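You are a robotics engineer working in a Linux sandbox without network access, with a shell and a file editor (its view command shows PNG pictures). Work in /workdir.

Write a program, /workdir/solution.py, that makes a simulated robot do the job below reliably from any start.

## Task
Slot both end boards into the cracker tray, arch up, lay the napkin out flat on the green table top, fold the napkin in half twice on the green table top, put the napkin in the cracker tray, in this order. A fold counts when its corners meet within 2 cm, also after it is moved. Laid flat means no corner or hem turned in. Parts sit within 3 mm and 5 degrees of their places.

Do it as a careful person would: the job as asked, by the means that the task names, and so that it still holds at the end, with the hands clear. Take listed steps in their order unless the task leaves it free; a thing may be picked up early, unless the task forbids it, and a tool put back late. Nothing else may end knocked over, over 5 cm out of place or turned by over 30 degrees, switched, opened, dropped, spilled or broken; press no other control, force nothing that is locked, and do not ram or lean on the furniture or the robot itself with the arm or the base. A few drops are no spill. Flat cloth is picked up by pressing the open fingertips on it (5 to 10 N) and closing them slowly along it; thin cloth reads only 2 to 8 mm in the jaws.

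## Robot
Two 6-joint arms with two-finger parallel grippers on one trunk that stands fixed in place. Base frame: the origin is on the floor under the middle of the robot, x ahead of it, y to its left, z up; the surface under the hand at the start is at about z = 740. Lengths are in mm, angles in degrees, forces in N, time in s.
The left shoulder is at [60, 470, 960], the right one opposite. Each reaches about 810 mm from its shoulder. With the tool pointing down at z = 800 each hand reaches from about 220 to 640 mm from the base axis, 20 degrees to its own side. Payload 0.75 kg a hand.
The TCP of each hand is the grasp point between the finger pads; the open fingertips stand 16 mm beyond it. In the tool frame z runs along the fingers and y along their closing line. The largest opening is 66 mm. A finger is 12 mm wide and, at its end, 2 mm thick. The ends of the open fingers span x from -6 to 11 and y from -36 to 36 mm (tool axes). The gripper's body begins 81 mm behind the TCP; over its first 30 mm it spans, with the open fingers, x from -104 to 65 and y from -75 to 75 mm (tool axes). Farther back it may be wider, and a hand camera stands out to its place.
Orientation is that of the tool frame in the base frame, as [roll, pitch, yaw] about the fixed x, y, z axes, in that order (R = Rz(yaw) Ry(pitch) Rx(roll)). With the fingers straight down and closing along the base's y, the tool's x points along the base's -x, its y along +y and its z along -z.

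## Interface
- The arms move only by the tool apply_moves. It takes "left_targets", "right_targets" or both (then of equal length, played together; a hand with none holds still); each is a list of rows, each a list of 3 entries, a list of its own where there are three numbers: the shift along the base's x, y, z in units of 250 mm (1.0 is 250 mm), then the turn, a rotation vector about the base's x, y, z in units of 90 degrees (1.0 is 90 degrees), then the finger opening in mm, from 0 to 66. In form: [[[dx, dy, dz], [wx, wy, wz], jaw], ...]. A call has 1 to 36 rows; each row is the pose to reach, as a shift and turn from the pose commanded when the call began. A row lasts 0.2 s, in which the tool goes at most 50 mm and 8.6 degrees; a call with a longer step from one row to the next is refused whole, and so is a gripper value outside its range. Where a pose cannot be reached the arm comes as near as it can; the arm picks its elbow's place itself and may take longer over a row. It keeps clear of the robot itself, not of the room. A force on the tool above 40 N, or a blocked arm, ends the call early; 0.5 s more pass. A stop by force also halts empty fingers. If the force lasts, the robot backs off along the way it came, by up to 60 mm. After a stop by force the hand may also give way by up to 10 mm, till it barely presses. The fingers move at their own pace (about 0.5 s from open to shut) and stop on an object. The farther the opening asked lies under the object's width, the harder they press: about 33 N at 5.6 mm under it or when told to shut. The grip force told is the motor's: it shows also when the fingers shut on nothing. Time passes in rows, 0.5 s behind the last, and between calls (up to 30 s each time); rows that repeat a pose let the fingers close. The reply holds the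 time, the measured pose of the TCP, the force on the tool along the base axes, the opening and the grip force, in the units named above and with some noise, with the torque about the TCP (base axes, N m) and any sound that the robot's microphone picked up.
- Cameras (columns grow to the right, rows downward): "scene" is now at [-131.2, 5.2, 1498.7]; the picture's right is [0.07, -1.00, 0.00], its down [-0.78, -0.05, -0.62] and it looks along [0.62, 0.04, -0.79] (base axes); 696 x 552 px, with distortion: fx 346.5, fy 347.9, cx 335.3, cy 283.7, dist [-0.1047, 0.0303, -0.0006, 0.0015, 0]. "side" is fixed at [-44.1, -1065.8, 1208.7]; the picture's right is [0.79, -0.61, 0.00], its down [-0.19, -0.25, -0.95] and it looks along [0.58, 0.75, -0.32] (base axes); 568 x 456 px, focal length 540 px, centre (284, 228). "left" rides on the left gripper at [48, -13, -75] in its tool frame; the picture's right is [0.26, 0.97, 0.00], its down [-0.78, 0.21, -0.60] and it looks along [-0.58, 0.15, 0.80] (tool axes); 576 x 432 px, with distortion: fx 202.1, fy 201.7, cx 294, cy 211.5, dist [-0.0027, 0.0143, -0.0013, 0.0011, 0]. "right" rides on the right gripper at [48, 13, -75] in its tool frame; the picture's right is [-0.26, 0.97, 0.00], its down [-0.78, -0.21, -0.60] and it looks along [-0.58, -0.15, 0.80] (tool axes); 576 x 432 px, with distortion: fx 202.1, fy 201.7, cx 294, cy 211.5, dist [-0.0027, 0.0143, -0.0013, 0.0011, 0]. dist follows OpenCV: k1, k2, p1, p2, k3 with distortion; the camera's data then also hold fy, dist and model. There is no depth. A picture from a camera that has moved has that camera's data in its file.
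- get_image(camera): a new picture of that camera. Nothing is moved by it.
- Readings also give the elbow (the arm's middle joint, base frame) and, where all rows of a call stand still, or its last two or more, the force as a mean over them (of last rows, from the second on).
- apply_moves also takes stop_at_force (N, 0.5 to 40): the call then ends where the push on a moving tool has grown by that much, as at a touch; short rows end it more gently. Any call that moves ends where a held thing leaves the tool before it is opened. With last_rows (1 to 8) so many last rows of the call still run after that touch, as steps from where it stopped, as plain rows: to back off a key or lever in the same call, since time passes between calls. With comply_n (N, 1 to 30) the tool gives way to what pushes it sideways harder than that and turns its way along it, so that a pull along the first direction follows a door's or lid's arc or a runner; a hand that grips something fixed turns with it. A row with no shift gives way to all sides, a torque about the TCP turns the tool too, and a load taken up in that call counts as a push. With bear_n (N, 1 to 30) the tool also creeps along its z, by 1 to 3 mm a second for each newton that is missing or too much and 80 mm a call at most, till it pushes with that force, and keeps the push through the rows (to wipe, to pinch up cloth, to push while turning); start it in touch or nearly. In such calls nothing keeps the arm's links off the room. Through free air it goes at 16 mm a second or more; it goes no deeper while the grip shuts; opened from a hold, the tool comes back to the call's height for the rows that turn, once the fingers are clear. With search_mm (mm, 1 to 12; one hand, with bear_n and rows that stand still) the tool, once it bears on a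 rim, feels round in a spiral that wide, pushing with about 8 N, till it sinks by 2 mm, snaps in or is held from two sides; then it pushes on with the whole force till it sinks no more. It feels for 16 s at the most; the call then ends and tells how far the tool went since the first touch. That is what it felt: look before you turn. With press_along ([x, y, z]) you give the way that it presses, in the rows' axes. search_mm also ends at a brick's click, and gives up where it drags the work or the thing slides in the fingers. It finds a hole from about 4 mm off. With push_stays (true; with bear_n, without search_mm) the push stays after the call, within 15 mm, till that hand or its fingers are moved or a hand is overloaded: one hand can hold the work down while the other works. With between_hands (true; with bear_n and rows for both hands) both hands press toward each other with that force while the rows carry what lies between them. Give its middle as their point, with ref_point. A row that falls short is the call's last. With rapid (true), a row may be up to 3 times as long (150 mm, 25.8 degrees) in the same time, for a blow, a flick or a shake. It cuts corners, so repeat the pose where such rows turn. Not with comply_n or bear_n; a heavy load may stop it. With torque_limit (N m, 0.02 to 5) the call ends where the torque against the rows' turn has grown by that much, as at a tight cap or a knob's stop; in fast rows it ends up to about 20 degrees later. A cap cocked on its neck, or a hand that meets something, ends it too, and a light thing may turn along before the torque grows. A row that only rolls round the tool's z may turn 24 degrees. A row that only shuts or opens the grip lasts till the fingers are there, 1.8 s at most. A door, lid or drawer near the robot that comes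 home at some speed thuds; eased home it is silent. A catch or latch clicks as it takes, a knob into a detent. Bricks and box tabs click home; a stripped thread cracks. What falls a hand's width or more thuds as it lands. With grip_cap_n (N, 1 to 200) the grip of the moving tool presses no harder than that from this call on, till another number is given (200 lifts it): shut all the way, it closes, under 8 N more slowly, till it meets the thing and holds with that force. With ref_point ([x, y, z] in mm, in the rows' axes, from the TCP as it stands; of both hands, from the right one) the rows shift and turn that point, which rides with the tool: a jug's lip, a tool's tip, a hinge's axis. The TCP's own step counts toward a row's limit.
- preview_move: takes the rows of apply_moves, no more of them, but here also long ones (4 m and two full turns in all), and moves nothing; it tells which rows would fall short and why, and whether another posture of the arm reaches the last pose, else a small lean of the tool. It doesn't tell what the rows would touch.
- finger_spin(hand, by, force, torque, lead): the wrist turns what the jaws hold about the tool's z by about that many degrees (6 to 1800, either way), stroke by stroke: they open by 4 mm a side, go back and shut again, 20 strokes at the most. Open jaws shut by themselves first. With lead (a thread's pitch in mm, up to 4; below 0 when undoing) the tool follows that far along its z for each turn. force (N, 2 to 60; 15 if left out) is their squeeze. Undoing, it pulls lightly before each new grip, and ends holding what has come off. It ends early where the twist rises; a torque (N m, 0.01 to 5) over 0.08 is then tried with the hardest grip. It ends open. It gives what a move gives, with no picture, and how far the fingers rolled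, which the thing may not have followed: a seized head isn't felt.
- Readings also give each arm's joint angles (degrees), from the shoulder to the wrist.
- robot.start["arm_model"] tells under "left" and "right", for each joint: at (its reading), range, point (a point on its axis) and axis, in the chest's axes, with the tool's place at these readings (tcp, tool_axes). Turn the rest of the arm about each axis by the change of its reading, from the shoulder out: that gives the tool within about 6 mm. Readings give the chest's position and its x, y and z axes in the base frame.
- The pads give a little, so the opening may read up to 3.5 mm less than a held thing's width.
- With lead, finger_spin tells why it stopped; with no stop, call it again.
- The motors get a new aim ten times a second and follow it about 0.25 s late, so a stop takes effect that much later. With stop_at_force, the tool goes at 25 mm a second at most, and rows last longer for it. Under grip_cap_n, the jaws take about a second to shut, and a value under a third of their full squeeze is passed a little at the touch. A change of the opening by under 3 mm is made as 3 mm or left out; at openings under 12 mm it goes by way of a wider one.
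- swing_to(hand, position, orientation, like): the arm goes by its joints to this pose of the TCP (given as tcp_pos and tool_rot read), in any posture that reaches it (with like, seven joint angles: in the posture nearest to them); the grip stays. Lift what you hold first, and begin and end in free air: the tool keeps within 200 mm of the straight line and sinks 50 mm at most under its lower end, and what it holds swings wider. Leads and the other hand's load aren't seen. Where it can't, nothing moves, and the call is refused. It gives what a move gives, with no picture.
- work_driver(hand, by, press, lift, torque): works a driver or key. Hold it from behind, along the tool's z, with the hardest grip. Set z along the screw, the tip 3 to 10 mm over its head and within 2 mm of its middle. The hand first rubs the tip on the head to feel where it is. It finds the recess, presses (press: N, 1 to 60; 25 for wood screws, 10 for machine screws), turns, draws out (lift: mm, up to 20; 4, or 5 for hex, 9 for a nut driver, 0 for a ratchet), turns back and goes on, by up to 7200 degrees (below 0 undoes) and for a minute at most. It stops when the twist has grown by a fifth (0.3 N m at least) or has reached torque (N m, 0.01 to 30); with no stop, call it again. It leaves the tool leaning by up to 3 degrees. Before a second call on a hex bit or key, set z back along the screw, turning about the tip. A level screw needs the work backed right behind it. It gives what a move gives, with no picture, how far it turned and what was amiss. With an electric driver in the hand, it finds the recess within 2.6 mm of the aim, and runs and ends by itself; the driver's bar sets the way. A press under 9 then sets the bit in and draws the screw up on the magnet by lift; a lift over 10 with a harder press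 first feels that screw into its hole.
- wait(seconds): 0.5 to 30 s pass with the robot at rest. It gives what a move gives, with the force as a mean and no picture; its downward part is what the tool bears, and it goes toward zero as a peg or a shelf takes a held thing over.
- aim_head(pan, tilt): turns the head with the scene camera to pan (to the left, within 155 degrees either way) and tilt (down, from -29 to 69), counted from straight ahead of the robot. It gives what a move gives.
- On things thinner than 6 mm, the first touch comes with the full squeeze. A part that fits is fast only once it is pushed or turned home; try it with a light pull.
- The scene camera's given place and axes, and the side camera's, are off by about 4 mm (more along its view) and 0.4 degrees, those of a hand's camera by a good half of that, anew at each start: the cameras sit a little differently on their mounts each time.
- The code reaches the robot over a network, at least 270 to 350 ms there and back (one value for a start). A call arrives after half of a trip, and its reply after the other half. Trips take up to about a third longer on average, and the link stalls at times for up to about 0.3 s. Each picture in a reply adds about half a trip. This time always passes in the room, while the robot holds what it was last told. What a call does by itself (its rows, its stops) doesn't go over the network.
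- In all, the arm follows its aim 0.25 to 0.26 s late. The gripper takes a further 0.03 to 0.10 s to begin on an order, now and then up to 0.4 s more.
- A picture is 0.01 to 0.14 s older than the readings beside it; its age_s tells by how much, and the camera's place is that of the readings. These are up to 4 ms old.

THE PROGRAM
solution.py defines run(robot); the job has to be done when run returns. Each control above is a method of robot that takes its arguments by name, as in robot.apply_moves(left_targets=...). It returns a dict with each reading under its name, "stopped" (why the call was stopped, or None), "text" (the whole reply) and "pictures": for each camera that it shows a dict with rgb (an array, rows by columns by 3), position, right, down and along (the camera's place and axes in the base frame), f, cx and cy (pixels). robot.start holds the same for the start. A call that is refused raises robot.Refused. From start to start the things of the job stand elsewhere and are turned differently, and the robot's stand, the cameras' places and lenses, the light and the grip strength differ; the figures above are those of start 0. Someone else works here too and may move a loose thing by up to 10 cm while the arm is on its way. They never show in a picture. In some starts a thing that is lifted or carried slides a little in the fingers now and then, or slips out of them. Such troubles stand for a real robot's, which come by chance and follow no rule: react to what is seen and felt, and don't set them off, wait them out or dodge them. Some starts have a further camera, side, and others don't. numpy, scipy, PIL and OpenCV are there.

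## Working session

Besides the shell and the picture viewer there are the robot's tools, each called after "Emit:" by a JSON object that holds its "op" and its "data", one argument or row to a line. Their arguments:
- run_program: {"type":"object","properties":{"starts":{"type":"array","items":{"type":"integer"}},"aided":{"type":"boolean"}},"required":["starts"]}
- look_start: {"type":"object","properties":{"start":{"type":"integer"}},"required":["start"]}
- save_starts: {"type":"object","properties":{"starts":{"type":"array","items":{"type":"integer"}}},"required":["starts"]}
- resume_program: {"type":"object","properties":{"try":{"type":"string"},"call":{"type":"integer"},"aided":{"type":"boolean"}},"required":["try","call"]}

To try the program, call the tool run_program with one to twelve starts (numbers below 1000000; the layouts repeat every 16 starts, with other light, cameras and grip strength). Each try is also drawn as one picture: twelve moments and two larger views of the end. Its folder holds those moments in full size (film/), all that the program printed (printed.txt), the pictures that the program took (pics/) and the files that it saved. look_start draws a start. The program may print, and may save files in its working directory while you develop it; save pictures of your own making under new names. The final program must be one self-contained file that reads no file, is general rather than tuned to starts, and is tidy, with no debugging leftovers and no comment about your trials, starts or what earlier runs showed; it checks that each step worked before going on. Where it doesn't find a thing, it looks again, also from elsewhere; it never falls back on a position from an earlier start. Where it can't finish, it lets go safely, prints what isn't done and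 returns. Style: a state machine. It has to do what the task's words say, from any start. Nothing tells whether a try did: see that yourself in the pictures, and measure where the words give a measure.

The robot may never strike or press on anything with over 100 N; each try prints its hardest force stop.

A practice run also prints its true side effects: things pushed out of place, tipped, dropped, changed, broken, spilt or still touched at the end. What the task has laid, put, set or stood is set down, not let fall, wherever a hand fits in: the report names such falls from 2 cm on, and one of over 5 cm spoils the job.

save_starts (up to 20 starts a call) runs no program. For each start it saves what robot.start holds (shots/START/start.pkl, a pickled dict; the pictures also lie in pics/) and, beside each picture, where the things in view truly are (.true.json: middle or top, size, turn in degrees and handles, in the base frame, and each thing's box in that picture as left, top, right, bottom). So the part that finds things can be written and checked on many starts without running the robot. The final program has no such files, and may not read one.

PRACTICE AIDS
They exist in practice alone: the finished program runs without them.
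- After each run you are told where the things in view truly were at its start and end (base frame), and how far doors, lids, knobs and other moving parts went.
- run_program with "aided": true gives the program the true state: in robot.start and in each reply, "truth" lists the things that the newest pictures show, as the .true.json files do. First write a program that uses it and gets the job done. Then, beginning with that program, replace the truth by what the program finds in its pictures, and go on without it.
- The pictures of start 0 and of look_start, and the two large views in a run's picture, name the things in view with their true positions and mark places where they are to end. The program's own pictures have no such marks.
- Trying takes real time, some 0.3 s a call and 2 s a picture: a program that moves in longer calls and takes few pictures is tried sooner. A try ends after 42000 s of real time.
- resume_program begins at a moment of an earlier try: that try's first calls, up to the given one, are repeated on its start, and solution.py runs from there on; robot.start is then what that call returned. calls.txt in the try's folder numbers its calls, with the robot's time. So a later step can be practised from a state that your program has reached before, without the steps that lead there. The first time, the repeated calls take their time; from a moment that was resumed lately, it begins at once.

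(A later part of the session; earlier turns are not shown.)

View /workdir/v/a.png

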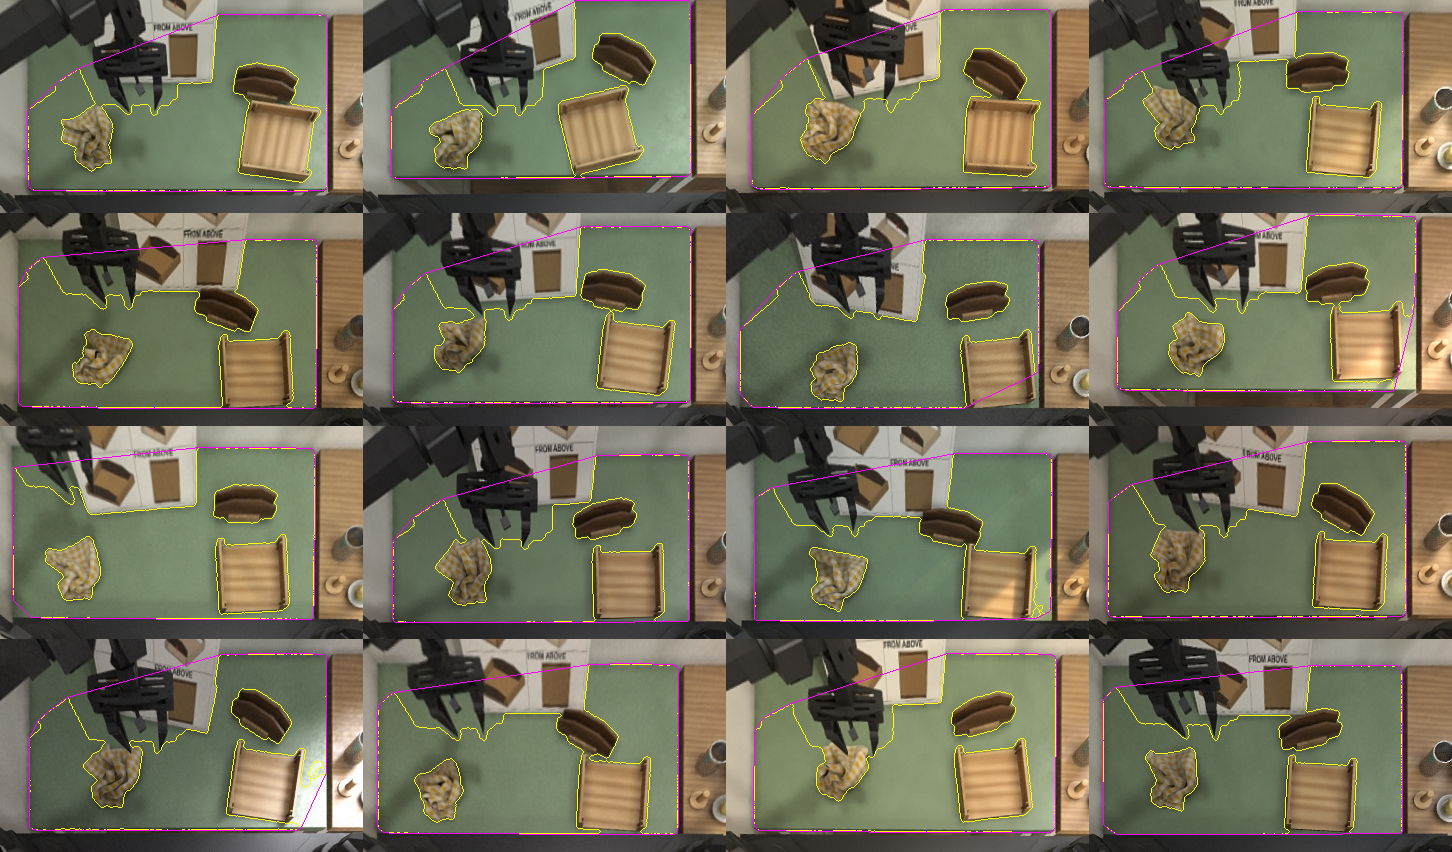

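```bash
cd /workdir; ls -la . src dev runs
```

```text
.:
total 52
drwxr-xr-x  9 agent agent 4096 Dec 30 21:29 .
drwxr-xr-x 22 root  root  4096 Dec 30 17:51 ..
drwxr-xr-x  2 agent agent 4096 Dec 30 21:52 dev
drwxr-xr-x  2 agent agent 4096 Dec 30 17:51 pics
drwxr-xr-x  8 agent agent 4096 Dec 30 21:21 runs
drwxr-xr-x 18 agent agent 4096 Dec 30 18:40 shots
-rw-r--r--  1 agent agent 8858 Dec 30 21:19 solution.py
drwxr-xr-x  2 agent agent 4096 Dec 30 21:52 src
drwxr-xr-x  3 agent agent 4096 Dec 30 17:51 start0
drwxr-xr-x  2 agent agent 4096 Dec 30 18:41 v

dev:
total 10284
drwxr-xr-x 2 agent agent     4096 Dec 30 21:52 .
drwxr-xr-x 9 agent agent     4096 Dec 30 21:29 ..
-rw-r--r-- 1 agent agent     2854 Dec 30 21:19 base0.py
-rw-r--r-- 1 agent agent 10462202 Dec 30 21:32 cal5.pkl
-rw-r--r-- 1 agent agent     1918 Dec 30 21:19 e1.py
-rw-r--r-- 1 agent agent     1205 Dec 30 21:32 models0.py
-rw-r--r-- 1 agent agent     1606 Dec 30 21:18 t1.py
-rw-r--r-- 1 agent agent      826 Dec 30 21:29 t2.py
-rw-r--r-- 1 agent agent     1053 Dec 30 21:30 t3.py
-rw-r--r-- 1 agent agent     1175 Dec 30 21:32 t4.py
-rw-r--r-- 1 agent agent      926 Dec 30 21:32 t5.py
-rw-r--r-- 1 agent agent     2140 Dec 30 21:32 t6.py
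-rw-r--r-- 1 agent agent     1883 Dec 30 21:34 t7.py
-rw-r--r-- 1 agent agent     2639 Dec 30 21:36 t8.py
-rw-r--r-- 1 agent agent      936 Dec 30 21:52 t9.py
-rw-r--r-- 1 agent agent     1175 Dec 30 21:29 u.py
-rw-r--r-- 1 agent agent     1259 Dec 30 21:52 v.py

runs:
total 32
drwxr-xr-x 8 agent agent 4096 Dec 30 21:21 .
drwxr-xr-x 9 agent agent 4096 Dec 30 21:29 ..
drwxr-xr-x 4 agent agent 4096 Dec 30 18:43 002_start0
drwxr-xr-x 4 agent agent 4096 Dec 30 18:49 003_start0
drwxr-xr-x 4 agent agent 4096 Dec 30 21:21 004_start10
drwxr-xr-x 4 agent agent 4096 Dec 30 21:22 004_start4
drwxr-xr-x 4 agent agent 4096 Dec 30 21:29 004_start5
drwxr-xr-x 4 agent agent 4096 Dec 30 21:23 004_start6

src:
total 52
drwxr-xr-x 2 agent agent  4096 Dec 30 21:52 .
drwxr-xr-x 9 agent agent  4096 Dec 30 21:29 ..
-rw-r--r-- 1 agent agent  4077 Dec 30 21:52 a_geom.py
-rw-r--r-- 1 agent agent 13112 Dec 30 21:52 b_fit.py
-rw-r--r-- 1 agent agent  9190 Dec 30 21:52 c_robot.py
-rw-r--r-- 1 agent agent  9442 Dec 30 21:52 d_survey.py
```

```bash
cd /workdir; cat src/a_geom.py src/b_fit.py
```

```text
"""Assembles the cracker tray, lays the napkin flat, folds it twice and puts it in the tray."""
import math

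import cv2
import numpy as np
from scipy import ndimage, optimize, spatial
from scipy.spatial.transform import Rotation

# ---------------------------------------------------------------- geometry (mm, degrees)

TABLE_Z = 740.0
UP = np.array([0.0, 0.0, 1.0])


def unit(v):
    v = np.asarray(v, float)
    return v / max(np.linalg.norm(v), 1e-9)


def heading(angle):
    """Level unit vector at this angle from the base's x."""
    return np.array([math.cos(math.radians(angle)), math.sin(math.radians(angle)), 0.0])


def bearing(v):
    return math.degrees(math.atan2(v[1], v[0]))


def wrap(angle, period=360.0):
    return (angle + period / 2) % period - period / 2


def turn(vector):
    """Rotation matrix of a rotation vector."""
    return cv2.Rodrigues(np.radians(np.asarray(vector, float)))[0]


def turn_vector(matrix):
    return Rotation.from_matrix(matrix).as_rotvec(degrees=True)


def rot_x(angle):
    c, s = math.cos(math.radians(angle)), math.sin(math.radians(angle))
    return np.array([[1, 0, 0], [0, c, -s], [0, s, c]])


def rot_y(angle):
    c, s = math.cos(math.radians(angle)), math.sin(math.radians(angle))
    return np.array([[c, 0, s], [0, 1, 0], [-s, 0, c]])


def rot_z(angle):
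    c, s = math.cos(math.radians(angle)), math.sin(math.radians(angle))
    return np.array([[c, -s, 0], [s, c, 0], [0, 0, 1]])


def pose(position=(0, 0, 0), rotation=None):
    out = np.eye(4)
    out[:3, 3] = position
    if rotation is not None:
        out[:3, :3] = rotation
    return out


def inverse(T):
    return pose(-T[:3, :3].T @ T[:3, 3], T[:3, :3].T)


def apply(T, points):
    return np.asarray(points, float) @ T[:3, :3].T + T[:3, 3]


def shifted(T, shift):
    return pose(T[:3, 3] + shift, T[:3, :3])


def blend(A, B, part):
    """The pose this part of the way from A to B."""
    swing = turn_vector(B[:3, :3] @ A[:3, :3].T)
    return pose(A[:3, 3] + part * (B[:3, 3] - A[:3, 3]), turn(part * swing) @ A[:3, :3])


def apart(A, B):
    """Distance and angle between two poses."""
    return np.linalg.norm(A[:3, 3] - B[:3, 3]), np.linalg.norm(turn_vector(A[:3, :3] @ B[:3, :3].T))


def yaw_of(T):
    return bearing(T[:3, 0])


# ---------------------------------------------------------------- arm kinematics

SHOULDER = {"left": np.array([60.0, 470.0, 960.0]), "right": np.array([60.0, -470.0, 960.0])}
UPPER_ARM = np.array([60.0, 0.0, 300.0])
FOREARM, WRIST_TO_TCP, TIP = 300.0, 199.7, 16.0
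JOINT_LOW = np.array([-175.0, -104.0, 14.0, -175.0, -105.0, -175.0])
JOINT_HIGH = np.array([175.0, 70.0, 178.0, 175.0, 126.0, 175.0])


def forward(hand, q):
    upper = rot_z(q[0]) @ rot_y(q[1])
    fore = upper @ rot_y(q[2])
    tool = fore @ rot_z(q[3]) @ rot_y(q[4]) @ rot_z(q[5])
    return pose(SHOULDER[hand] + upper @ UPPER_ARM + FOREARM * fore[:, 2] + WRIST_TO_TCP * tool[:, 2], tool)


def joints_for(hand, T):
    """Joint angles (elbow up, wrist unflipped) for a tool pose, or None beyond the arm's length."""
    wrist = T[:3, 3] - WRIST_TO_TCP * T[:3, 2] - SHOULDER[hand]
    upper, crank = np.linalg.norm(UPPER_ARM), math.degrees(math.atan2(UPPER_ARM[0], UPPER_ARM[2]))
    cosine = (wrist @ wrist - upper ** 2 - FOREARM ** 2) / (2 * upper * FOREARM)
    if abs(cosine) > 1:
        return None
    bend = math.acos(cosine)
    rise = math.atan2(math.hypot(wrist[0], wrist[1]), wrist[2]) - math.atan2(
        FOREARM * math.sin(bend), upper + FOREARM * cosine)
    q = [bearing(wrist), math.degrees(rise) - crank, math.degrees(bend) + crank]
    M = (rot_z(q[0]) @ rot_y(q[1] + q[2])).T @ T[:3, :3]
    return np.array(q + [bearing(M[:, 2]), math.degrees(math.acos(np.clip(M[2, 2], -1, 1))),
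                         bearing([-M[2, 0], M[2, 1]])])


def slack(hand, T):
    """Degrees left to the nearest joint's end or the wrist's straight posture; below 0 out of reach."""
    q = joints_for(hand, T)
    if q is None:
        return -90.0
    return min(np.min(q - JOINT_LOW), np.min(JOINT_HIGH - q), q[4] - 8.0)


# ---------------------------------------------------------------- pictures and fitting of solid models

class Play:
    """An unknown small shift and turn, and how large (mm, degrees) it may be."""

    def __init__(self, shift=0.0, twist=0.0):
        self.spread = np.maximum(np.r_[np.broadcast_to(shift, 3), np.broadcast_to(twist, 3)], 1e-3)
        self.change, self.error = np.zeros(6), self.spread

    @property
    def matrix(self):
        return pose(self.change[:3], turn(self.change[3:]))


class Frame:
    """A pose to be estimated: a guess in its parent's axes, and the play that it has."""

    def __init__(self, guess, play=None, parent=None):
        self.guess, self.play, self.parent = guess, play, parent

    @property
    def local(self):
        return self.guess if self.play is None else self.guess @ self.play.matrix

    @property
    def world(self):
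        return self.local if self.parent is None else self.parent.world @ self.local

    def chain(self):
        """This frame and its ancestors, as far as they have play."""
        return [self] * (self.play is not None) + ([] if self.parent is None else self.parent.chain())


class Shot:
    """One picture, its lens and the frame of its camera."""

    def __init__(self, picture, frame):
        self.frame = frame
        self.rgb = np.asarray(picture["rgb"], np.float32)
        self.focal = np.array([picture["f"], picture.get("fy", picture["f"])], float)
        self.centre = np.array([picture["cx"], picture["cy"]], float)
        self.dist = np.asarray(picture.get("dist", np.zeros(5)), float)
        self.hand = None
        self.hidden = np.zeros(self.rgb.shape[:2], np.uint8)
        self.smooth = cv2.GaussianBlur(self.rgb, (0, 0), 0.7)
        log = np.log(self.smooth + 4)
        red, yellow, light = log[..., 0] - log[..., 1], log[..., 1] - log[..., 2], self.smooth[..., 1]
        lit = light > 45
        green = lit & (red < np.percentile(red[lit], 2) + 0.07) if lit.any() else ~lit
        self.table_rgb = np.median(self.smooth[green], axis=0)
        self.red = red - np.median(red[green])
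        self.yellow = yellow - np.median(yellow[green])
        self.light = light / np.median(light[green])

    def lens(self, local):
        """Pixels of points given in the camera's axes."""
        x, y = (local[..., :2] / np.maximum(local[..., 2:], 1.0)).T
        k1, k2, p1, p2, _ = self.dist
        r = np.minimum(x * x + y * y, 3.5)
        k = 1 + k1 * r + k2 * r * r
        bent = [x * k + 2 * p1 * x * y + p2 * (r + 2 * x * x), y * k + 2 * p2 * x * y + p1 * (r + 2 * y * y)]
        return np.array(bent).T * self.focal + self.centre

    def pixels(self, points):
        return self.lens(apply(inverse(self.frame.world), points))

    def rays(self, pixels):
        K = np.array([[self.focal[0], 0, self.centre[0]], [0, self.focal[1], self.centre[1]], [0, 0, 1]])
        flat = cv2.undistortPoints(np.asarray(pixels, float).reshape(-1, 1, 2), K, self.dist)[:, 0]
        return np.c_[flat, np.ones(len(flat))] @ self.frame.world[:3, :3].T

    def on_level(self, pixels, z=TABLE_Z):
        eye, rays = self.frame.world[:3, 3], self.rays(pixels)
        return eye + rays * ((z - eye[2]) / np.minimum(rays[:, 2], -1e-3))[:, None]

    def sample(self, image, pixels, outside=0):
        pixels = np.asarray(pixels, np.float32)
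        return cv2.remap(image, pixels[..., 0], pixels[..., 1], cv2.INTER_LINEAR,
                         borderMode=cv2.BORDER_CONSTANT, borderValue=outside)

    def clear(self, pixels):
        """Which of these pixels lie in the picture and are not covered by the robot."""
        return self.sample(self.hidden, pixels, 255) == 0

    def hide(self, points, margin):
        """Marks the outline of a convex part of the robot as covered."""
        local = apply(inverse(self.frame.world), points)
        local[:, 2] = np.maximum(local[:, 2], 12.0)
        hull = cv2.convexHull(np.clip(self.lens(local), -3000, 3000).astype(np.int32))
        cv2.fillConvexPoly(self.hidden, hull, 255)
        cv2.polylines(self.hidden, [hull], True, 255, 2 * margin)


def box(xs, ys, zs):
    return np.array([[x, y, z] for x in xs for y in ys for z in zs], float)


class Solid:
    """A union of convex parts, with points spread along its edges."""

    def __init__(self, parts, pitch=5.0, above=-np.inf):
        self.parts, self.planes, ends = parts, [], []
        for part in parts:
            hull = spatial.ConvexHull(part)
            self.planes.append(np.unique(hull.equations.round(6), axis=0))
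            for i, others in enumerate(hull.neighbors):
                for j in others:
                    if j > i and hull.equations[i, :3] @ hull.equations[j, :3] < 0.995:
                        ends.append(part[np.intersect1d(hull.simplices[i], hull.simplices[j])])
        points, along = [], []
        for a, b in ends:
            length = np.linalg.norm(b - a)
            count = max(int(length / pitch), 2 if length > 7 else 1)
            points += [a + (b - a) * (k + 0.5) / count for k in range(count)]
            along += [unit(b - a)] * count
        points, along = np.array(points), np.array(along)
        first = np.array([unit(np.cross(a, [0.31, 0.57, 0.76])) for a in along])
        filled = sum(self.contains(points + 0.2 * (math.cos(a) * first + math.sin(a) * np.cross(along, first)))
                     for a in np.arange(48) * math.pi / 24 + 0.01) / 48
        ridge = (filled < 0.485) & (points[:, 2] > above)
        self.points, self.along = points[ridge], along[ridge]

    def contains(self, points):
        return np.any([(points @ p[:, :3].T + p[:, 3]).max(axis=1) < 0 for p in self.planes], axis=0)

    def depth(self, eye, rays):
        """For each ray the multiple of it at which it enters the solid (inf where it misses)."""
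        nearest = np.full(len(rays), np.inf)
        for planes in self.planes:
            rate = rays @ planes[:, :3].T
            rate[np.abs(rate) < 1e-9] = 1e-9
            cross = -(planes[:, :3] @ eye + planes[:, 3]) / rate
            enter = np.where(rate < 0, cross, 0).max(axis=1)
            leave = np.where(rate > 0, cross, np.inf).min(axis=1)
            nearest = np.where(enter < leave, np.minimum(nearest, enter), nearest)
        return nearest


class Body:
    """A solid at a frame."""

    def __init__(self, solid, frame):
        self.solid, self.frame = solid, frame

    def depth(self, eye, rays):
        back = inverse(self.frame.world)
        return self.solid.depth(apply(back, eye), rays @ back[:3, :3].T)


class Edges:
    """The edge points of a body that one picture can show, and where the picture has them."""

    def __init__(self, shot, body, scene):
        self.shot, self.body = shot, body
        T, camera = body.frame.world, shot.frame.world
        points, eye = apply(T, body.solid.points), camera[:3, 3]
        along = body.solid.along @ T[:3, :3].T
        rays, at = points - eye, shot.pixels(points)
        tangent = shot.pixels(points + along) - at
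        stretch = np.linalg.norm(tangent, axis=1)
        keep = (rays @ camera[:3, 2] > 15) & shot.clear(at[None])[0]
        keep &= stretch > 0.25 * shot.focal[0] / np.linalg.norm(rays, axis=1)
        keep &= np.min([b.depth(eye, rays) for b in scene], axis=0) > 1 - 0.6 / np.linalg.norm(rays, axis=1)
        self.local, self.at = body.solid.points[keep], at[keep]
        self.tangent = tangent[keep] / stretch[keep, None]
        self.normal = self.tangent[:, ::-1] * [1, -1]
        self.density = np.minimum(stretch[keep] * 2.5, 1.0)
        self.scene, self.found, self.weight = scene, self.at, np.zeros(len(self.at))

    def profiles(self, image, steps):
        spots = self.at[:, None] + steps[None, :, None] * self.normal[:, None]
        values = sum(self.shot.sample(image, spots + k * self.tangent[:, None]) for k in (-1, 0, 1)) / 3
        return values, self.shot.clear(spots)

    def seek_outline(self, reach, likeness):
        """Finds where the outline leaves the body's colour."""
        eye = self.shot.frame.world[:3, 3]
        free = [np.isinf(np.min([b.depth(eye, self.shot.rays(self.at + side * 2.0 * self.normal))
                                 for b in self.scene], axis=0)) for side in (1, -1)]
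        self.normal = self.normal * np.where(free[0], 1, -1)[:, None]
        steps = np.arange(-reach - 3, reach + 3.1)
        values, clear = self.profiles(likeness, steps)
        drop = ndimage.correlate1d(values, np.array([1, 1, 1, 0, -1, -1, -1]) / 3, axis=1)
        drop = np.where(ndimage.minimum_filter1d(clear, 7, axis=1), drop, 0)[:, 3:-3]
        best = np.argmax(drop * (1 - 0.4 * (steps[3:-3] / reach) ** 2), axis=1)
        self.found = self.at + steps[3:-3][best, None] * self.normal
        self.weight = (free[0] != free[1]) * (drop[np.arange(len(best)), best] > 0.35) * self.density

    def seek_edge(self, reach):
        """Finds the nearest clear step in colour or brightness."""
        steps = np.arange(-reach - 1.0, reach + 1.01, 0.5)
        values, clear = self.profiles(self.shot.smooth, steps)
        step = (values[:, 2:] - values[:, :-2]) / (np.median(values[..., 1], axis=1)[:, None, None] + 30)
        size = np.sqrt(step.mean(axis=2) ** 2 + 4 * (step[..., 0] - step[..., 1]) ** 2)
        left, mid, right = size[:, :-2], size[:, 1:-1], size[:, 2:]
        peak = (mid > left) & (mid >= right) & ndimage.minimum_filter1d(clear, 5, axis=1)[:, 2:-2]
        offset = steps[2:-2] + 0.25 * (right - left) / np.maximum(2 * mid - left - right, 1e-6)
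        score = np.where(peak, np.sqrt(mid) / (1 + (offset / (0.6 * reach)) ** 2), 0)
        rows, best = np.arange(len(score)), np.argmax(score, axis=1)
        self.found = self.at + np.where(peak, offset, 0)[rows, best, None] * self.normal
        self.weight = peak[rows, best] * np.clip((mid[rows, best] - 0.015) / 0.05, 0, 1) * self.density

    def misses(self):
        at = self.shot.pixels(apply(self.body.frame.world, self.local))
        return np.sum((at - self.found) * self.normal, axis=1)

    def agreement(self, within=0.8):
        """The share of the edge points that the picture confirms."""
        hit = (self.weight > 0.3 * self.density) & (np.abs(self.misses()) < within)
        return float(np.sum(hit * self.density) / max(np.sum(self.density), 12.0))

    def slopes(self, plays):
        """How the misses change with the plays."""
        points = apply(self.body.frame.world, self.local)
        at = self.shot.pixels(points)
        pull = np.stack([np.sum((self.shot.pixels(points + 0.1 * e) - at) * self.normal, axis=1) / 0.1
                         for e in np.eye(3)], axis=1)
        J = np.zeros((len(points), 6 * len(plays)))
        for sign, chain in ((1, self.body.frame.chain()), (-1, self.shot.frame.chain())):
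            for frame in chain:
                k, T = 6 * plays.index(frame.play), frame.world
                J[:, k:k + 3] += sign * pull @ T[:3, :3] @ turn(frame.play.change[3:]).T
                J[:, k + 3:k + 6] += sign * np.radians(np.cross(points - T[:3, 3], pull) @ T[:3, :3])
        return J


def adjust(measures, scale):
    """Takes up the plays so that the measures' misses (of about this size in pixels) get least."""
    plays = list(dict.fromkeys(f.play for m in measures for f in m.shot.frame.chain() + m.body.frame.chain()))
    if not plays:
        return
    prior = 1 / np.concatenate([p.spread for p in plays]) ** 2
    for _ in range(4):
        H, g = np.diag(prior), prior * np.concatenate([p.change for p in plays])
        for measure in measures:
            miss, J = measure.misses(), measure.slopes(plays)
            weight = measure.weight / (1 + (miss / scale) ** 2) ** 2 / (1.5 * scale) ** 2
            H, g = H + J.T @ (J * weight[:, None]), g + J.T @ (weight * miss)
        doubt = np.linalg.inv(H)
        for play, step, error in zip(plays, (doubt @ g).reshape(-1, 6), np.sqrt(np.diag(doubt)).reshape(-1, 6)):
            play.change, play.error = play.change - step, error


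def wood_likeness(shot):
    return np.clip((shot.red - 0.10) / 0.18, 0, 1)


def board_likeness(shot):
    return wood_likeness(shot) * np.clip((0.95 - shot.light) / 0.25, 0, 1)


def finger_likeness(shot):
    return np.clip((0.62 - shot.light) / 0.25, 0, 1)


def fit(shots, bodies, others=(), outline=(), edge=(3, 2, 1.5), likeness=wood_likeness):
    """Fits the bodies to the pictures: first by their outlines, then by all edges, within these reaches."""
    scene, measures = list(bodies) + list(others), []
    for coarse, reach in [(True, r) for r in outline] + [(False, r) for r in edge]:
        measures = [m for m in (Edges(s, b, scene) for s in shots for b in bodies) if len(m.at)]
        for measure in measures:
            if coarse:
                measure.seek_outline(reach, likeness(measure.shot))
            else:
                measure.seek_edge(reach)
        adjust(measures, reach * (0.6 if coarse else 0.4))
    found = {(m.shot, m.body): m.agreement() for m in measures}
    return np.array([[found.get((s, b), 0.0) for b in bodies] for s in shots])
```

```bash
cd /workdir; cat src/c_robot.py src/d_survey.py
```

```text
# ---------------------------------------------------------------- the robot

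class Setback(Exception):
    """A step did not work out; the state machine looks again and decides what to do."""


JOINT_AXES = (2, 1, 1, 2, 1, 2)
DEAD_BAND = np.array([0.33, 0.62, 0.50, 0.22, 0.22, 0.22])
PAD_X = 4.2
BLADE = np.vstack([box([-1.0, 9.4], [0.0, 0.8], [TIP]),
                   [[-17.2, 4.4, -30], [22.5, 4.4, -30], [-13.0, 20.0, -30], [17.4, 23.5, -30]]])
FINGER_COVER = [np.vstack([box([-1, 10], [0, 2], [TIP]), box([-25], [6, 12], [-54]),
                           box([22], [4, 24], [-32]), box([24], [4, 30], [-62])]),
                np.vstack([box([-25, 22], [6, 58], [-70, -40]), box([31], [8, 44], [-70, -46])])]
HAND_COVER = [box([-35, 65], [-78, 78], [-125, -68]), box([-110, 40], [-35, 35], [-215, -100])]


def finger_parts(parts, gap):
    return [(part + [0, gap / 2, 0]) * [1, side, 1] for side in (1, -1) for part in parts]


def tool_pose(point, yaw, lean=0.0, toward=None):
    """The tool with its x toward the bearing yaw and its fingers leaning toward another (or the same) bearing."""
    toward = yaw if toward is None else toward
    return pose(point, turn(-heading(toward + 90) * lean) @ rot_z(yaw + 180) @ rot_y(180))


def camera_pose(picture):
    u, _, v = np.linalg.svd(np.column_stack([picture["right"], picture["down"], picture["along"]]))
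    return pose(picture["position"], u @ v)


class Arm:
    """One arm: its readings, and what is known about the errors in them."""

    def __init__(self, name, reply):
        self.name, self.jaw = name, 66.0
        self.offsets, self.mount = np.zeros(6), np.eye(4)
        self.lead = np.zeros(6)
        self.read(reply)

    def read(self, reply):
        rotation = Rotation.from_euler("xyz", reply[self.name + "_tool_rot"], degrees=True).as_matrix()
        self.reading = pose(reply[self.name + "_tcp_pos"], rotation)
        self.gap, self.force = reply[self.name + "_finger_gap"], np.array(reply[self.name + "_force"], float)
        told = np.delete(reply[self.name + "_joint angles"], 2) * ([-1, 1, 1, -1, 1, -1] if self.name == "left" else 1)
        exact = joints_for(self.name, self.reading)
        self.q = exact if exact is not None and np.abs(exact - told).max() < 1.5 else told

    @property
    def pose(self):
        return forward(self.name, self.q + self.offsets)

    @property
    def tip(self):
        return apply(self.pose, [PAD_X, 0, TIP])

    def joints(self, T):
        q = joints_for(self.name, T)
        if q is None:
            raise Setback(f"a pose is out of the {self.name} arm's reach")
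        return q - self.offsets

    def slack(self, T):
        """Degrees left to the nearest joint's end or the wrist's straight posture; below 0 out of reach."""
        q = joints_for(self.name, T)
        if q is None:
            return -90.0
        q = q - self.offsets
        return min(np.min(q - JOINT_LOW), np.min(JOINT_HIGH - q), q[4] - 8.0)

    def covers(self):
        """Convex hulls round the arm's links, in the base frame."""
        q = self.q + self.offsets
        upper = pose(SHOULDER[self.name], rot_z(q[0]) @ rot_y(q[1]))
        fore = upper @ pose(UPPER_ARM, rot_y(q[2]))
        return ([apply(upper, box([-35, 35], [-55, 55], [-60, 330])),
                 apply(fore, box([-35, 35], [-50, 50], [-90, 130])), apply(fore, box([-38, 38], [-35, 35], [130, 330]))]
                + [apply(self.pose, part) for part in HAND_COVER + finger_parts(FINGER_COVER, self.gap)])


class Rig:
    """Moves the arms to true poses and takes pictures with calibrated cameras."""

    def __init__(self, robot):
        self.robot = robot
        self.left, self.right = Arm("left", robot.start), Arm("right", robot.start)
        self.head_error = np.eye(4)

    def call(self, control, **arguments):
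        try:
            reply = getattr(self.robot, control)(**arguments)
        except self.robot.Refused as refusal:
            raise Setback(f"{control} was refused: {refusal}") from None
        if "left_tcp_pos" in reply:
            self.left.read(reply)
            self.right.read(reply)
        return reply

    def look(self, arm=None, shift=1.0, twist=0.4):
        """A picture from an arm's camera, or from the scene camera."""
        name = "scene" if arm is None else arm.name
        picture = self.call("get_image", camera=name)["pictures"][name]
        if arm is None:
            shot = Shot(picture, Frame(camera_pose(picture) @ self.head_error, Play(shift, 0.3 * twist)))
        else:
            hand = Frame(arm.pose, Play(shift, twist))
            shot = Shot(picture, Frame(inverse(arm.reading) @ camera_pose(picture) @ arm.mount, parent=hand))
            shot.hand = hand
            for part in finger_parts(FINGER_COVER, arm.gap):
                shot.hide(apply(arm.pose, part), 3)
        for other in (self.left, self.right):
            for part in other.covers() if other is not arm else ():
                shot.hide(part, 2)
        return shot

    def play(self, tracks, **options):
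        """Runs one call of rows (joint angles, opening) per arm, each joint led through its dead band."""
        arguments, ends = {}, {}
        for arm, rows in tracks.items():
            start, lead, last, targets = forward(arm.name, arm.q + arm.lead), arm.lead, arm.q, []
            for q, jaw in rows:
                push = np.clip(np.abs(q - last) / 0.08 - 0.5, 0, 1)
                lead = lead + push * (np.sign(q - last) * DEAD_BAND - lead)
                last = np.where(push > 0, q, last)
                T = forward(arm.name, q + lead)
                targets.append([((T[:3, 3] - start[:3, 3]) / 250).tolist(),
                                (turn_vector(T[:3, :3] @ start[:3, :3].T) / 90).tolist(), float(jaw)])
            arguments[arm.name + "_targets"], ends[arm], arm.jaw = targets, rows[-1][0] + lead, rows[-1][1]
        reply = self.call("apply_moves", **arguments, **options)
        for arm, end in ends.items():
            arm.lead = np.clip(end - arm.q, -DEAD_BAND, DEAD_BAND)
        return reply

    def run_joints(self, tracks, **options):
        count = len(next(iter(tracks.values())))
        for first in range(0, count, 36):
            reply = self.play({arm: rows[first:first + 36] for arm, rows in tracks.items()}, **options)
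            if reply["stopped"]:
                break
        return reply

    def move(self, paths, jaw=None, speed=170.0, hold=0, by_joints=False, **options):
        """Moves arms together along paths of true poses, at this many mm a second at most."""
        paths = {arm: [arm.pose] + (path if isinstance(path, list) else [path]) for arm, path in paths.items()}
        tracks = {arm: [] for arm in paths}
        for leg in range(1, len(next(iter(paths.values())))):
            curves = {arm: self.curve(arm, *path[leg - 1:leg + 1], by_joints) for arm, path in paths.items()}
            count = max(self.row_count(arm, curve, speed) for arm, curve in curves.items())
            for arm, curve in curves.items():
                opening = arm.jaw if jaw is None else jaw.get(arm, arm.jaw) if isinstance(jaw, dict) else jaw
                tracks[arm] += [(curve((k + 1) / count), opening) for k in range(count)]
        return self.run_joints({arm: rows + rows[-1:] * hold for arm, rows in tracks.items()}, **options)

    @staticmethod
    def curve(arm, A, B, by_joints):
        if by_joints:
            a, b = arm.joints(A), arm.joints(B)
            return lambda part: a + part * (b - a)
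        return lambda part: arm.joints(blend(A, B, part))

    @staticmethod
    def row_count(arm, curve, speed):
        poses = [forward(arm.name, curve(part)) for part in np.linspace(0, 1, 7)]
        length, angle = 6 * np.max([apart(a, b) for a, b in zip(poses, poses[1:])], axis=0)
        return max(math.ceil(length / min(speed * 0.2, 36.0)), math.ceil(angle / 6.2), 1)

    def settle(self, goals, within=1.5, tries=2):
        """Corrects the arms until they stand this close to their goals."""
        for _ in range(tries):
            off = {arm: T for arm, T in goals.items() if np.dot(apart(arm.pose, T), [1.0, 1.5]) > within}
            if off:
                self.move(off, speed=80)

    def travel(self, goals, jaw=None, height=900.0):
        """Takes arms to poses by way of a safe height."""
        paths = {}
        for arm, goal in goals.items():
            ends = [self.raised(arm, T, height) for T in (arm.pose, goal)]
            paths[arm] = ends + [goal]
        reply = self.move(paths, jaw, by_joints=True)
        for arm, goal in goals.items():
            if reply["stopped"] or apart(arm.pose, goal)[0] > 30:
                raise Setback(f"the {arm.name} arm did not arrive")

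    @staticmethod
    def raised(arm, T, height):
        for part in (1.0, 0.75, 0.5, 0.25):
            higher = shifted(T, UP * part * max(height - T[2, 3], 0))
            if arm.slack(higher) > 0:
                return higher
        return T

    def grip(self, arms, jaw, **options):
        """Opens or shuts the fingers where the hands stand."""
        return self.play({arm: [(arm.q, jaw)] * 2 for arm in arms}, **options)


# ---------------------------------------------------------------- the things, and finding them

WALL_TOP, TRAY_FLOOR, SLOT_Y, TRAY_INSIDE = 42.0, 8.0, 116.0, 104.0
BOARD_HALF, BOARD_HEIGHT, RACK_FLOOR, RACK_PITCH = 114.0, 58.0, 6.0, 22.0


def tray_parts():
    parts = [box([-125, 125], [-128, 128], [0, TRAY_FLOOR])]
    for sx in (1, -1):
        parts.append(box([115 * sx, 125 * sx], [-128, 128], [0, WALL_TOP]))
        for sy in (1, -1):
            for back, face, lip in ((128, 121.9, 123.9), (104, 110.1, 108.1)):
                xs = [107 * sx, 116 * sx]
                parts.append(np.vstack([box(xs, [back * sy, face * sy], [1, WALL_TOP - 6]),
                                        box(xs, [back * sy, lip * sy], [WALL_TOP])]))
    return parts


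TRAY = Solid(tray_parts())
BOARD = Solid([np.vstack([box([-BOARD_HALF, BOARD_HALF], [-5, 5], [0, 36]),
                          box([-50, 50], [-5, 5], [BOARD_HEIGHT])])], 4.0)
RACK = Solid([box([-60, 60], [-38, 38], [0, RACK_FLOOR])]
             + [box([-60, 60], ys, [0, 18]) for ys in ([-38, -28.3], [-15.7, 15.7], [28.3, 38])])


class Chart:
    """A level grid over the table, with rows along x and columns along y."""

    def __init__(self, x=(150, 1000), y=(-700, 750), cell=3.0):
        self.origin, self.cell = np.array([x[0], y[0]], float), cell
        self.x, self.y = np.meshgrid(np.arange(*x, cell), np.arange(*y, cell), indexing="ij")

    def pixels(self, shot, z):
        points = np.c_[self.x.ravel(), self.y.ravel(), np.full(self.x.size, z)]
        return shot.pixels(points).reshape(*self.x.shape, 2)

    def place(self, cells, z=TABLE_Z):
        """Base-frame points of (row, column) pairs."""
        cells = np.asarray(cells, float)
        return np.concatenate([self.origin + cells * self.cell, np.full(cells.shape[:-1] + (1,), z)], axis=-1)

    def cells(self, points):
        return (np.asarray(points, float)[..., :2] - self.origin) / self.cell

    def value(self, image, points):
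        return ndimage.map_coordinates(np.asarray(image, np.float32), self.cells(points).T, order=1)

    def polygon(self, points):
        mask = np.zeros(self.x.shape, np.uint8)
        cv2.fillPoly(mask, [np.round(self.cells(points)[:, ::-1] * 16).astype(np.int32)], 1, shift=4)
        return mask > 0


def patches(mask):
    """The connected parts of a mask, the largest first."""
    labels, count = ndimage.label(mask)
    sizes = np.bincount(labels.ravel(), minlength=count + 1)[1:]
    return [labels == k + 1 for k in np.argsort(-sizes)[:8]]


def convex(mask):
    out = np.zeros(mask.shape, np.uint8)
    cv2.fillConvexPoly(out, cv2.convexHull(cv2.findNonZero(mask.astype(np.uint8))), 1)
    return out > 0


def green_likeness(shot):
    return (np.clip((0.11 - shot.red) / 0.04, 0, 1) * np.clip((shot.light - 0.3) / 0.1, 0, 1)
            * np.clip((shot.yellow + 0.2) / 0.06, 0, 1))


def table_region(shot, chart):
    """The bare green on the chart, and the whole table top that it spans."""
    pixels = chart.pixels(shot, TABLE_Z)
    green = ndimage.binary_opening((shot.sample(green_likeness(shot), pixels) > 0.5) & shot.clear(pixels), iterations=2)
    parts = patches(green)
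    if not parts:
        raise Setback("the green table top is not in view")
    green = np.any([p for p in parts if p.sum() > 0.03 * parts[0].sum()], axis=0)
    return green, convex(green)


def on_table(T, shift=15.0, twist=5.0):
    """A frame that is free to slide and turn on the table."""
    return Frame(pose([T[0, 3], T[1, 3], TABLE_Z], rot_z(yaw_of(T))), Play([shift, shift, 0], [0, 0, twist]))


def best_fit(shot, candidates, others=(), **options):
    """Fits each candidate list of bodies to a fixed camera; returns the best list and its agreement."""
    camera, results = shot.frame, []
    shot.frame = Frame(camera.world)
    for bodies in candidates:
        results.append((fit([shot], bodies, others, **options).mean(), bodies))
    shot.frame = camera
    score, bodies = max(results, key=lambda r: r[0])
    return bodies, score


def find_tray(shot):
    """The tray's pose from a picture of the whole table, or None."""
    chart = Chart(cell=5.0)
    table = ndimage.binary_dilation(table_region(shot, chart)[1], iterations=2)
    pixels = chart.pixels(shot, TABLE_Z + 20)
    votes = np.where(shot.clear(pixels), (shot.sample(wood_likeness(shot), pixels) - 0.5) * table, 0).astype(np.float32)
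    found = []
    for yaw in range(0, 90, 5):
        grid = np.stack(np.mgrid[-42:43, -42:43], axis=-1) * chart.cell @ rot_z(yaw)[:2, :2]
        reach = np.abs(grid).max(axis=-1)
        stencil = np.where(reach < 127, 1.0, np.where(reach < 150, -1.5, 0)).astype(np.float32)
        score = cv2.filter2D(votes, -1, stencil, borderType=cv2.BORDER_CONSTANT)
        found.append((score.max(), yaw, np.unravel_index(score.argmax(), score.shape)))
    _, yaw, cell = max(found)
    candidates = [[Body(TRAY, on_table(pose(chart.place(cell), rot_z(yaw + quarter))))] for quarter in (0, 90)]
    bodies, score = best_fit(shot, candidates, outline=(10, 6, 3), edge=(2, 1.5))
    return bodies[0].frame.world if score > 0.5 else None


def rack_bodies(frame, sides):
    """The rack with a board in these of its slots (-1 and 1 along its y)."""
    return [Body(RACK, frame)] + [
        Body(BOARD, Frame(pose([0, side * RACK_PITCH, RACK_FLOOR]), Play([8, 0.7, 0.1], [2, 0.1, 0.3]), frame))
        for side in sides]


def find_rack(shot, count, others):
    """The bodies of the rack and of the boards in it (its y points away from the robot), or None."""
    chart = Chart()
    table = table_region(shot, chart)[1]
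    pixels = chart.pixels(shot, TABLE_Z + 35)
    dark = (shot.sample(board_likeness(shot), pixels) > 0.6) & shot.clear(pixels) & table
    for body in others:
        if body.solid is TRAY:
            dark &= ~chart.polygon(apply(body.frame.world, 135 * np.array([[1, 1, 0], [1, -1, 0], [-1, -1, 0], [-1, 1, 0]])))
    candidates = []
    for part in patches(ndimage.binary_opening(dark, iterations=2))[:3]:
        points = chart.place(np.argwhere(part))
        if len(points) * chart.cell ** 2 < 2500:
            continue
        yaw = wrap(bearing(np.linalg.eigh(np.cov(points[:, :2].T))[1][:, 1]) + 90, 180) - 90
        for sides in ([(-1, 1)] if count == 2 else [(1,), (-1,)]):
            middle = points.mean(axis=0) - heading(yaw + 90) * RACK_PITCH * np.mean(sides)
            candidates += [rack_bodies(on_table(pose(middle + heading(yaw + 90) * off, rot_z(yaw)), 20, 8), sides)
                           for off in (-10, 0, 10)]
    if not candidates:
        return None
    bodies, score = best_fit(shot, candidates, others, outline=(8, 5, 3), edge=(2, 1.5))
    return bodies if score > 0.45 else None


def measure_mount(shot, arm):
    """Where the hand's camera sits, from the fingers' outline in its picture."""
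    camera, hidden = shot.frame, shot.hidden
    shot.frame, shot.hidden = Frame(camera.guess, Play([1.6, 1.6, 3.0])), np.zeros_like(hidden)
    blades = [Body(Solid([part], 2.0, above=-14.0), Frame(pose())) for part in finger_parts([BLADE], arm.gap)]
    score = fit([shot], blades, outline=(14, 8, 4), edge=(2.5, 2), likeness=finger_likeness).mean()
    change, shot.frame, shot.hidden = shot.frame.play.change[:3], camera, hidden
    return change if score > 0.45 else None


def calibrate(rig, scene, views, tray):
    """Finds joint offsets and camera mounts from views of the tray; views are (arm, joint readings, shot, mount)."""
    joints = {arm: [Play(0, np.eye(3)[axis] * spread) for axis, spread in zip(JOINT_AXES, (1, 1, 1.2, 2, 2, 3))]
              for arm in (rig.left, rig.right)}
    seen = {arm: [m for a, _, _, m in views if a is arm and m is not None] for arm in joints}
    mounts = {arm: (pose(np.median(seen[arm], axis=0)), Play([0.5, 0.5, 0.8], 0.25)) if seen[arm]
              else (pose(), Play([1.6, 1.6, 3.0], 0.25)) for arm in joints}
    body = Body(TRAY, on_table(tray))
    targets = []
    for arm, q, shot, _ in views:
        targets.append(shot.frame.world)
        links = [pose(SHOULDER[arm.name], rot_z(q[0])), pose((0, 0, 0), rot_y(q[1])), pose(UPPER_ARM, rot_y(q[2])),
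                 pose(UP * FOREARM, rot_z(q[3])), pose((0, 0, 0), rot_y(q[4])), pose((0, 0, 0), rot_z(q[5]))]
        frame = None
        for link, play in zip(links, joints[arm]):
            frame = Frame(link, play, frame)
        hand = Frame(pose(UP * WRIST_TO_TCP), Play(0.5, 0.2), frame)
        shot.frame = Frame(shot.frame.guess @ mounts[arm][0], mounts[arm][1], hand)
    scene.frame = Frame(scene.frame.guess, Play([2.5, 2.5, 5.0], 0.3))
    shots = [shot for _, _, shot, _ in views]
    measures = []
    for shot, target in zip(shots, targets):
        chain, shot.frame = shot.frame, Frame(target)
        measures.append(Edges(shot, body, [body]))
        measures[-1].seek_edge(2)
        shot.frame = chain
    for scale in (30, 8, 2):
        adjust(measures, scale)
    fit([scene], [Body(TRAY, Frame(body.frame.world))], outline=(5, 3), edge=())
    scores = fit([scene] + shots, [body], edge=(2, 1.5))
    if scores.min() < 0.4:
        raise Setback("the views of the tray do not agree")
    for arm in joints:
        arm.offsets = np.array([play.change[3 + axis] for axis, play in zip(JOINT_AXES, joints[arm])])
        arm.mount = mounts[arm][0] @ mounts[arm][1].matrix
    rig.head_error = scene.frame.play.matrix
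    return body.frame.world
```

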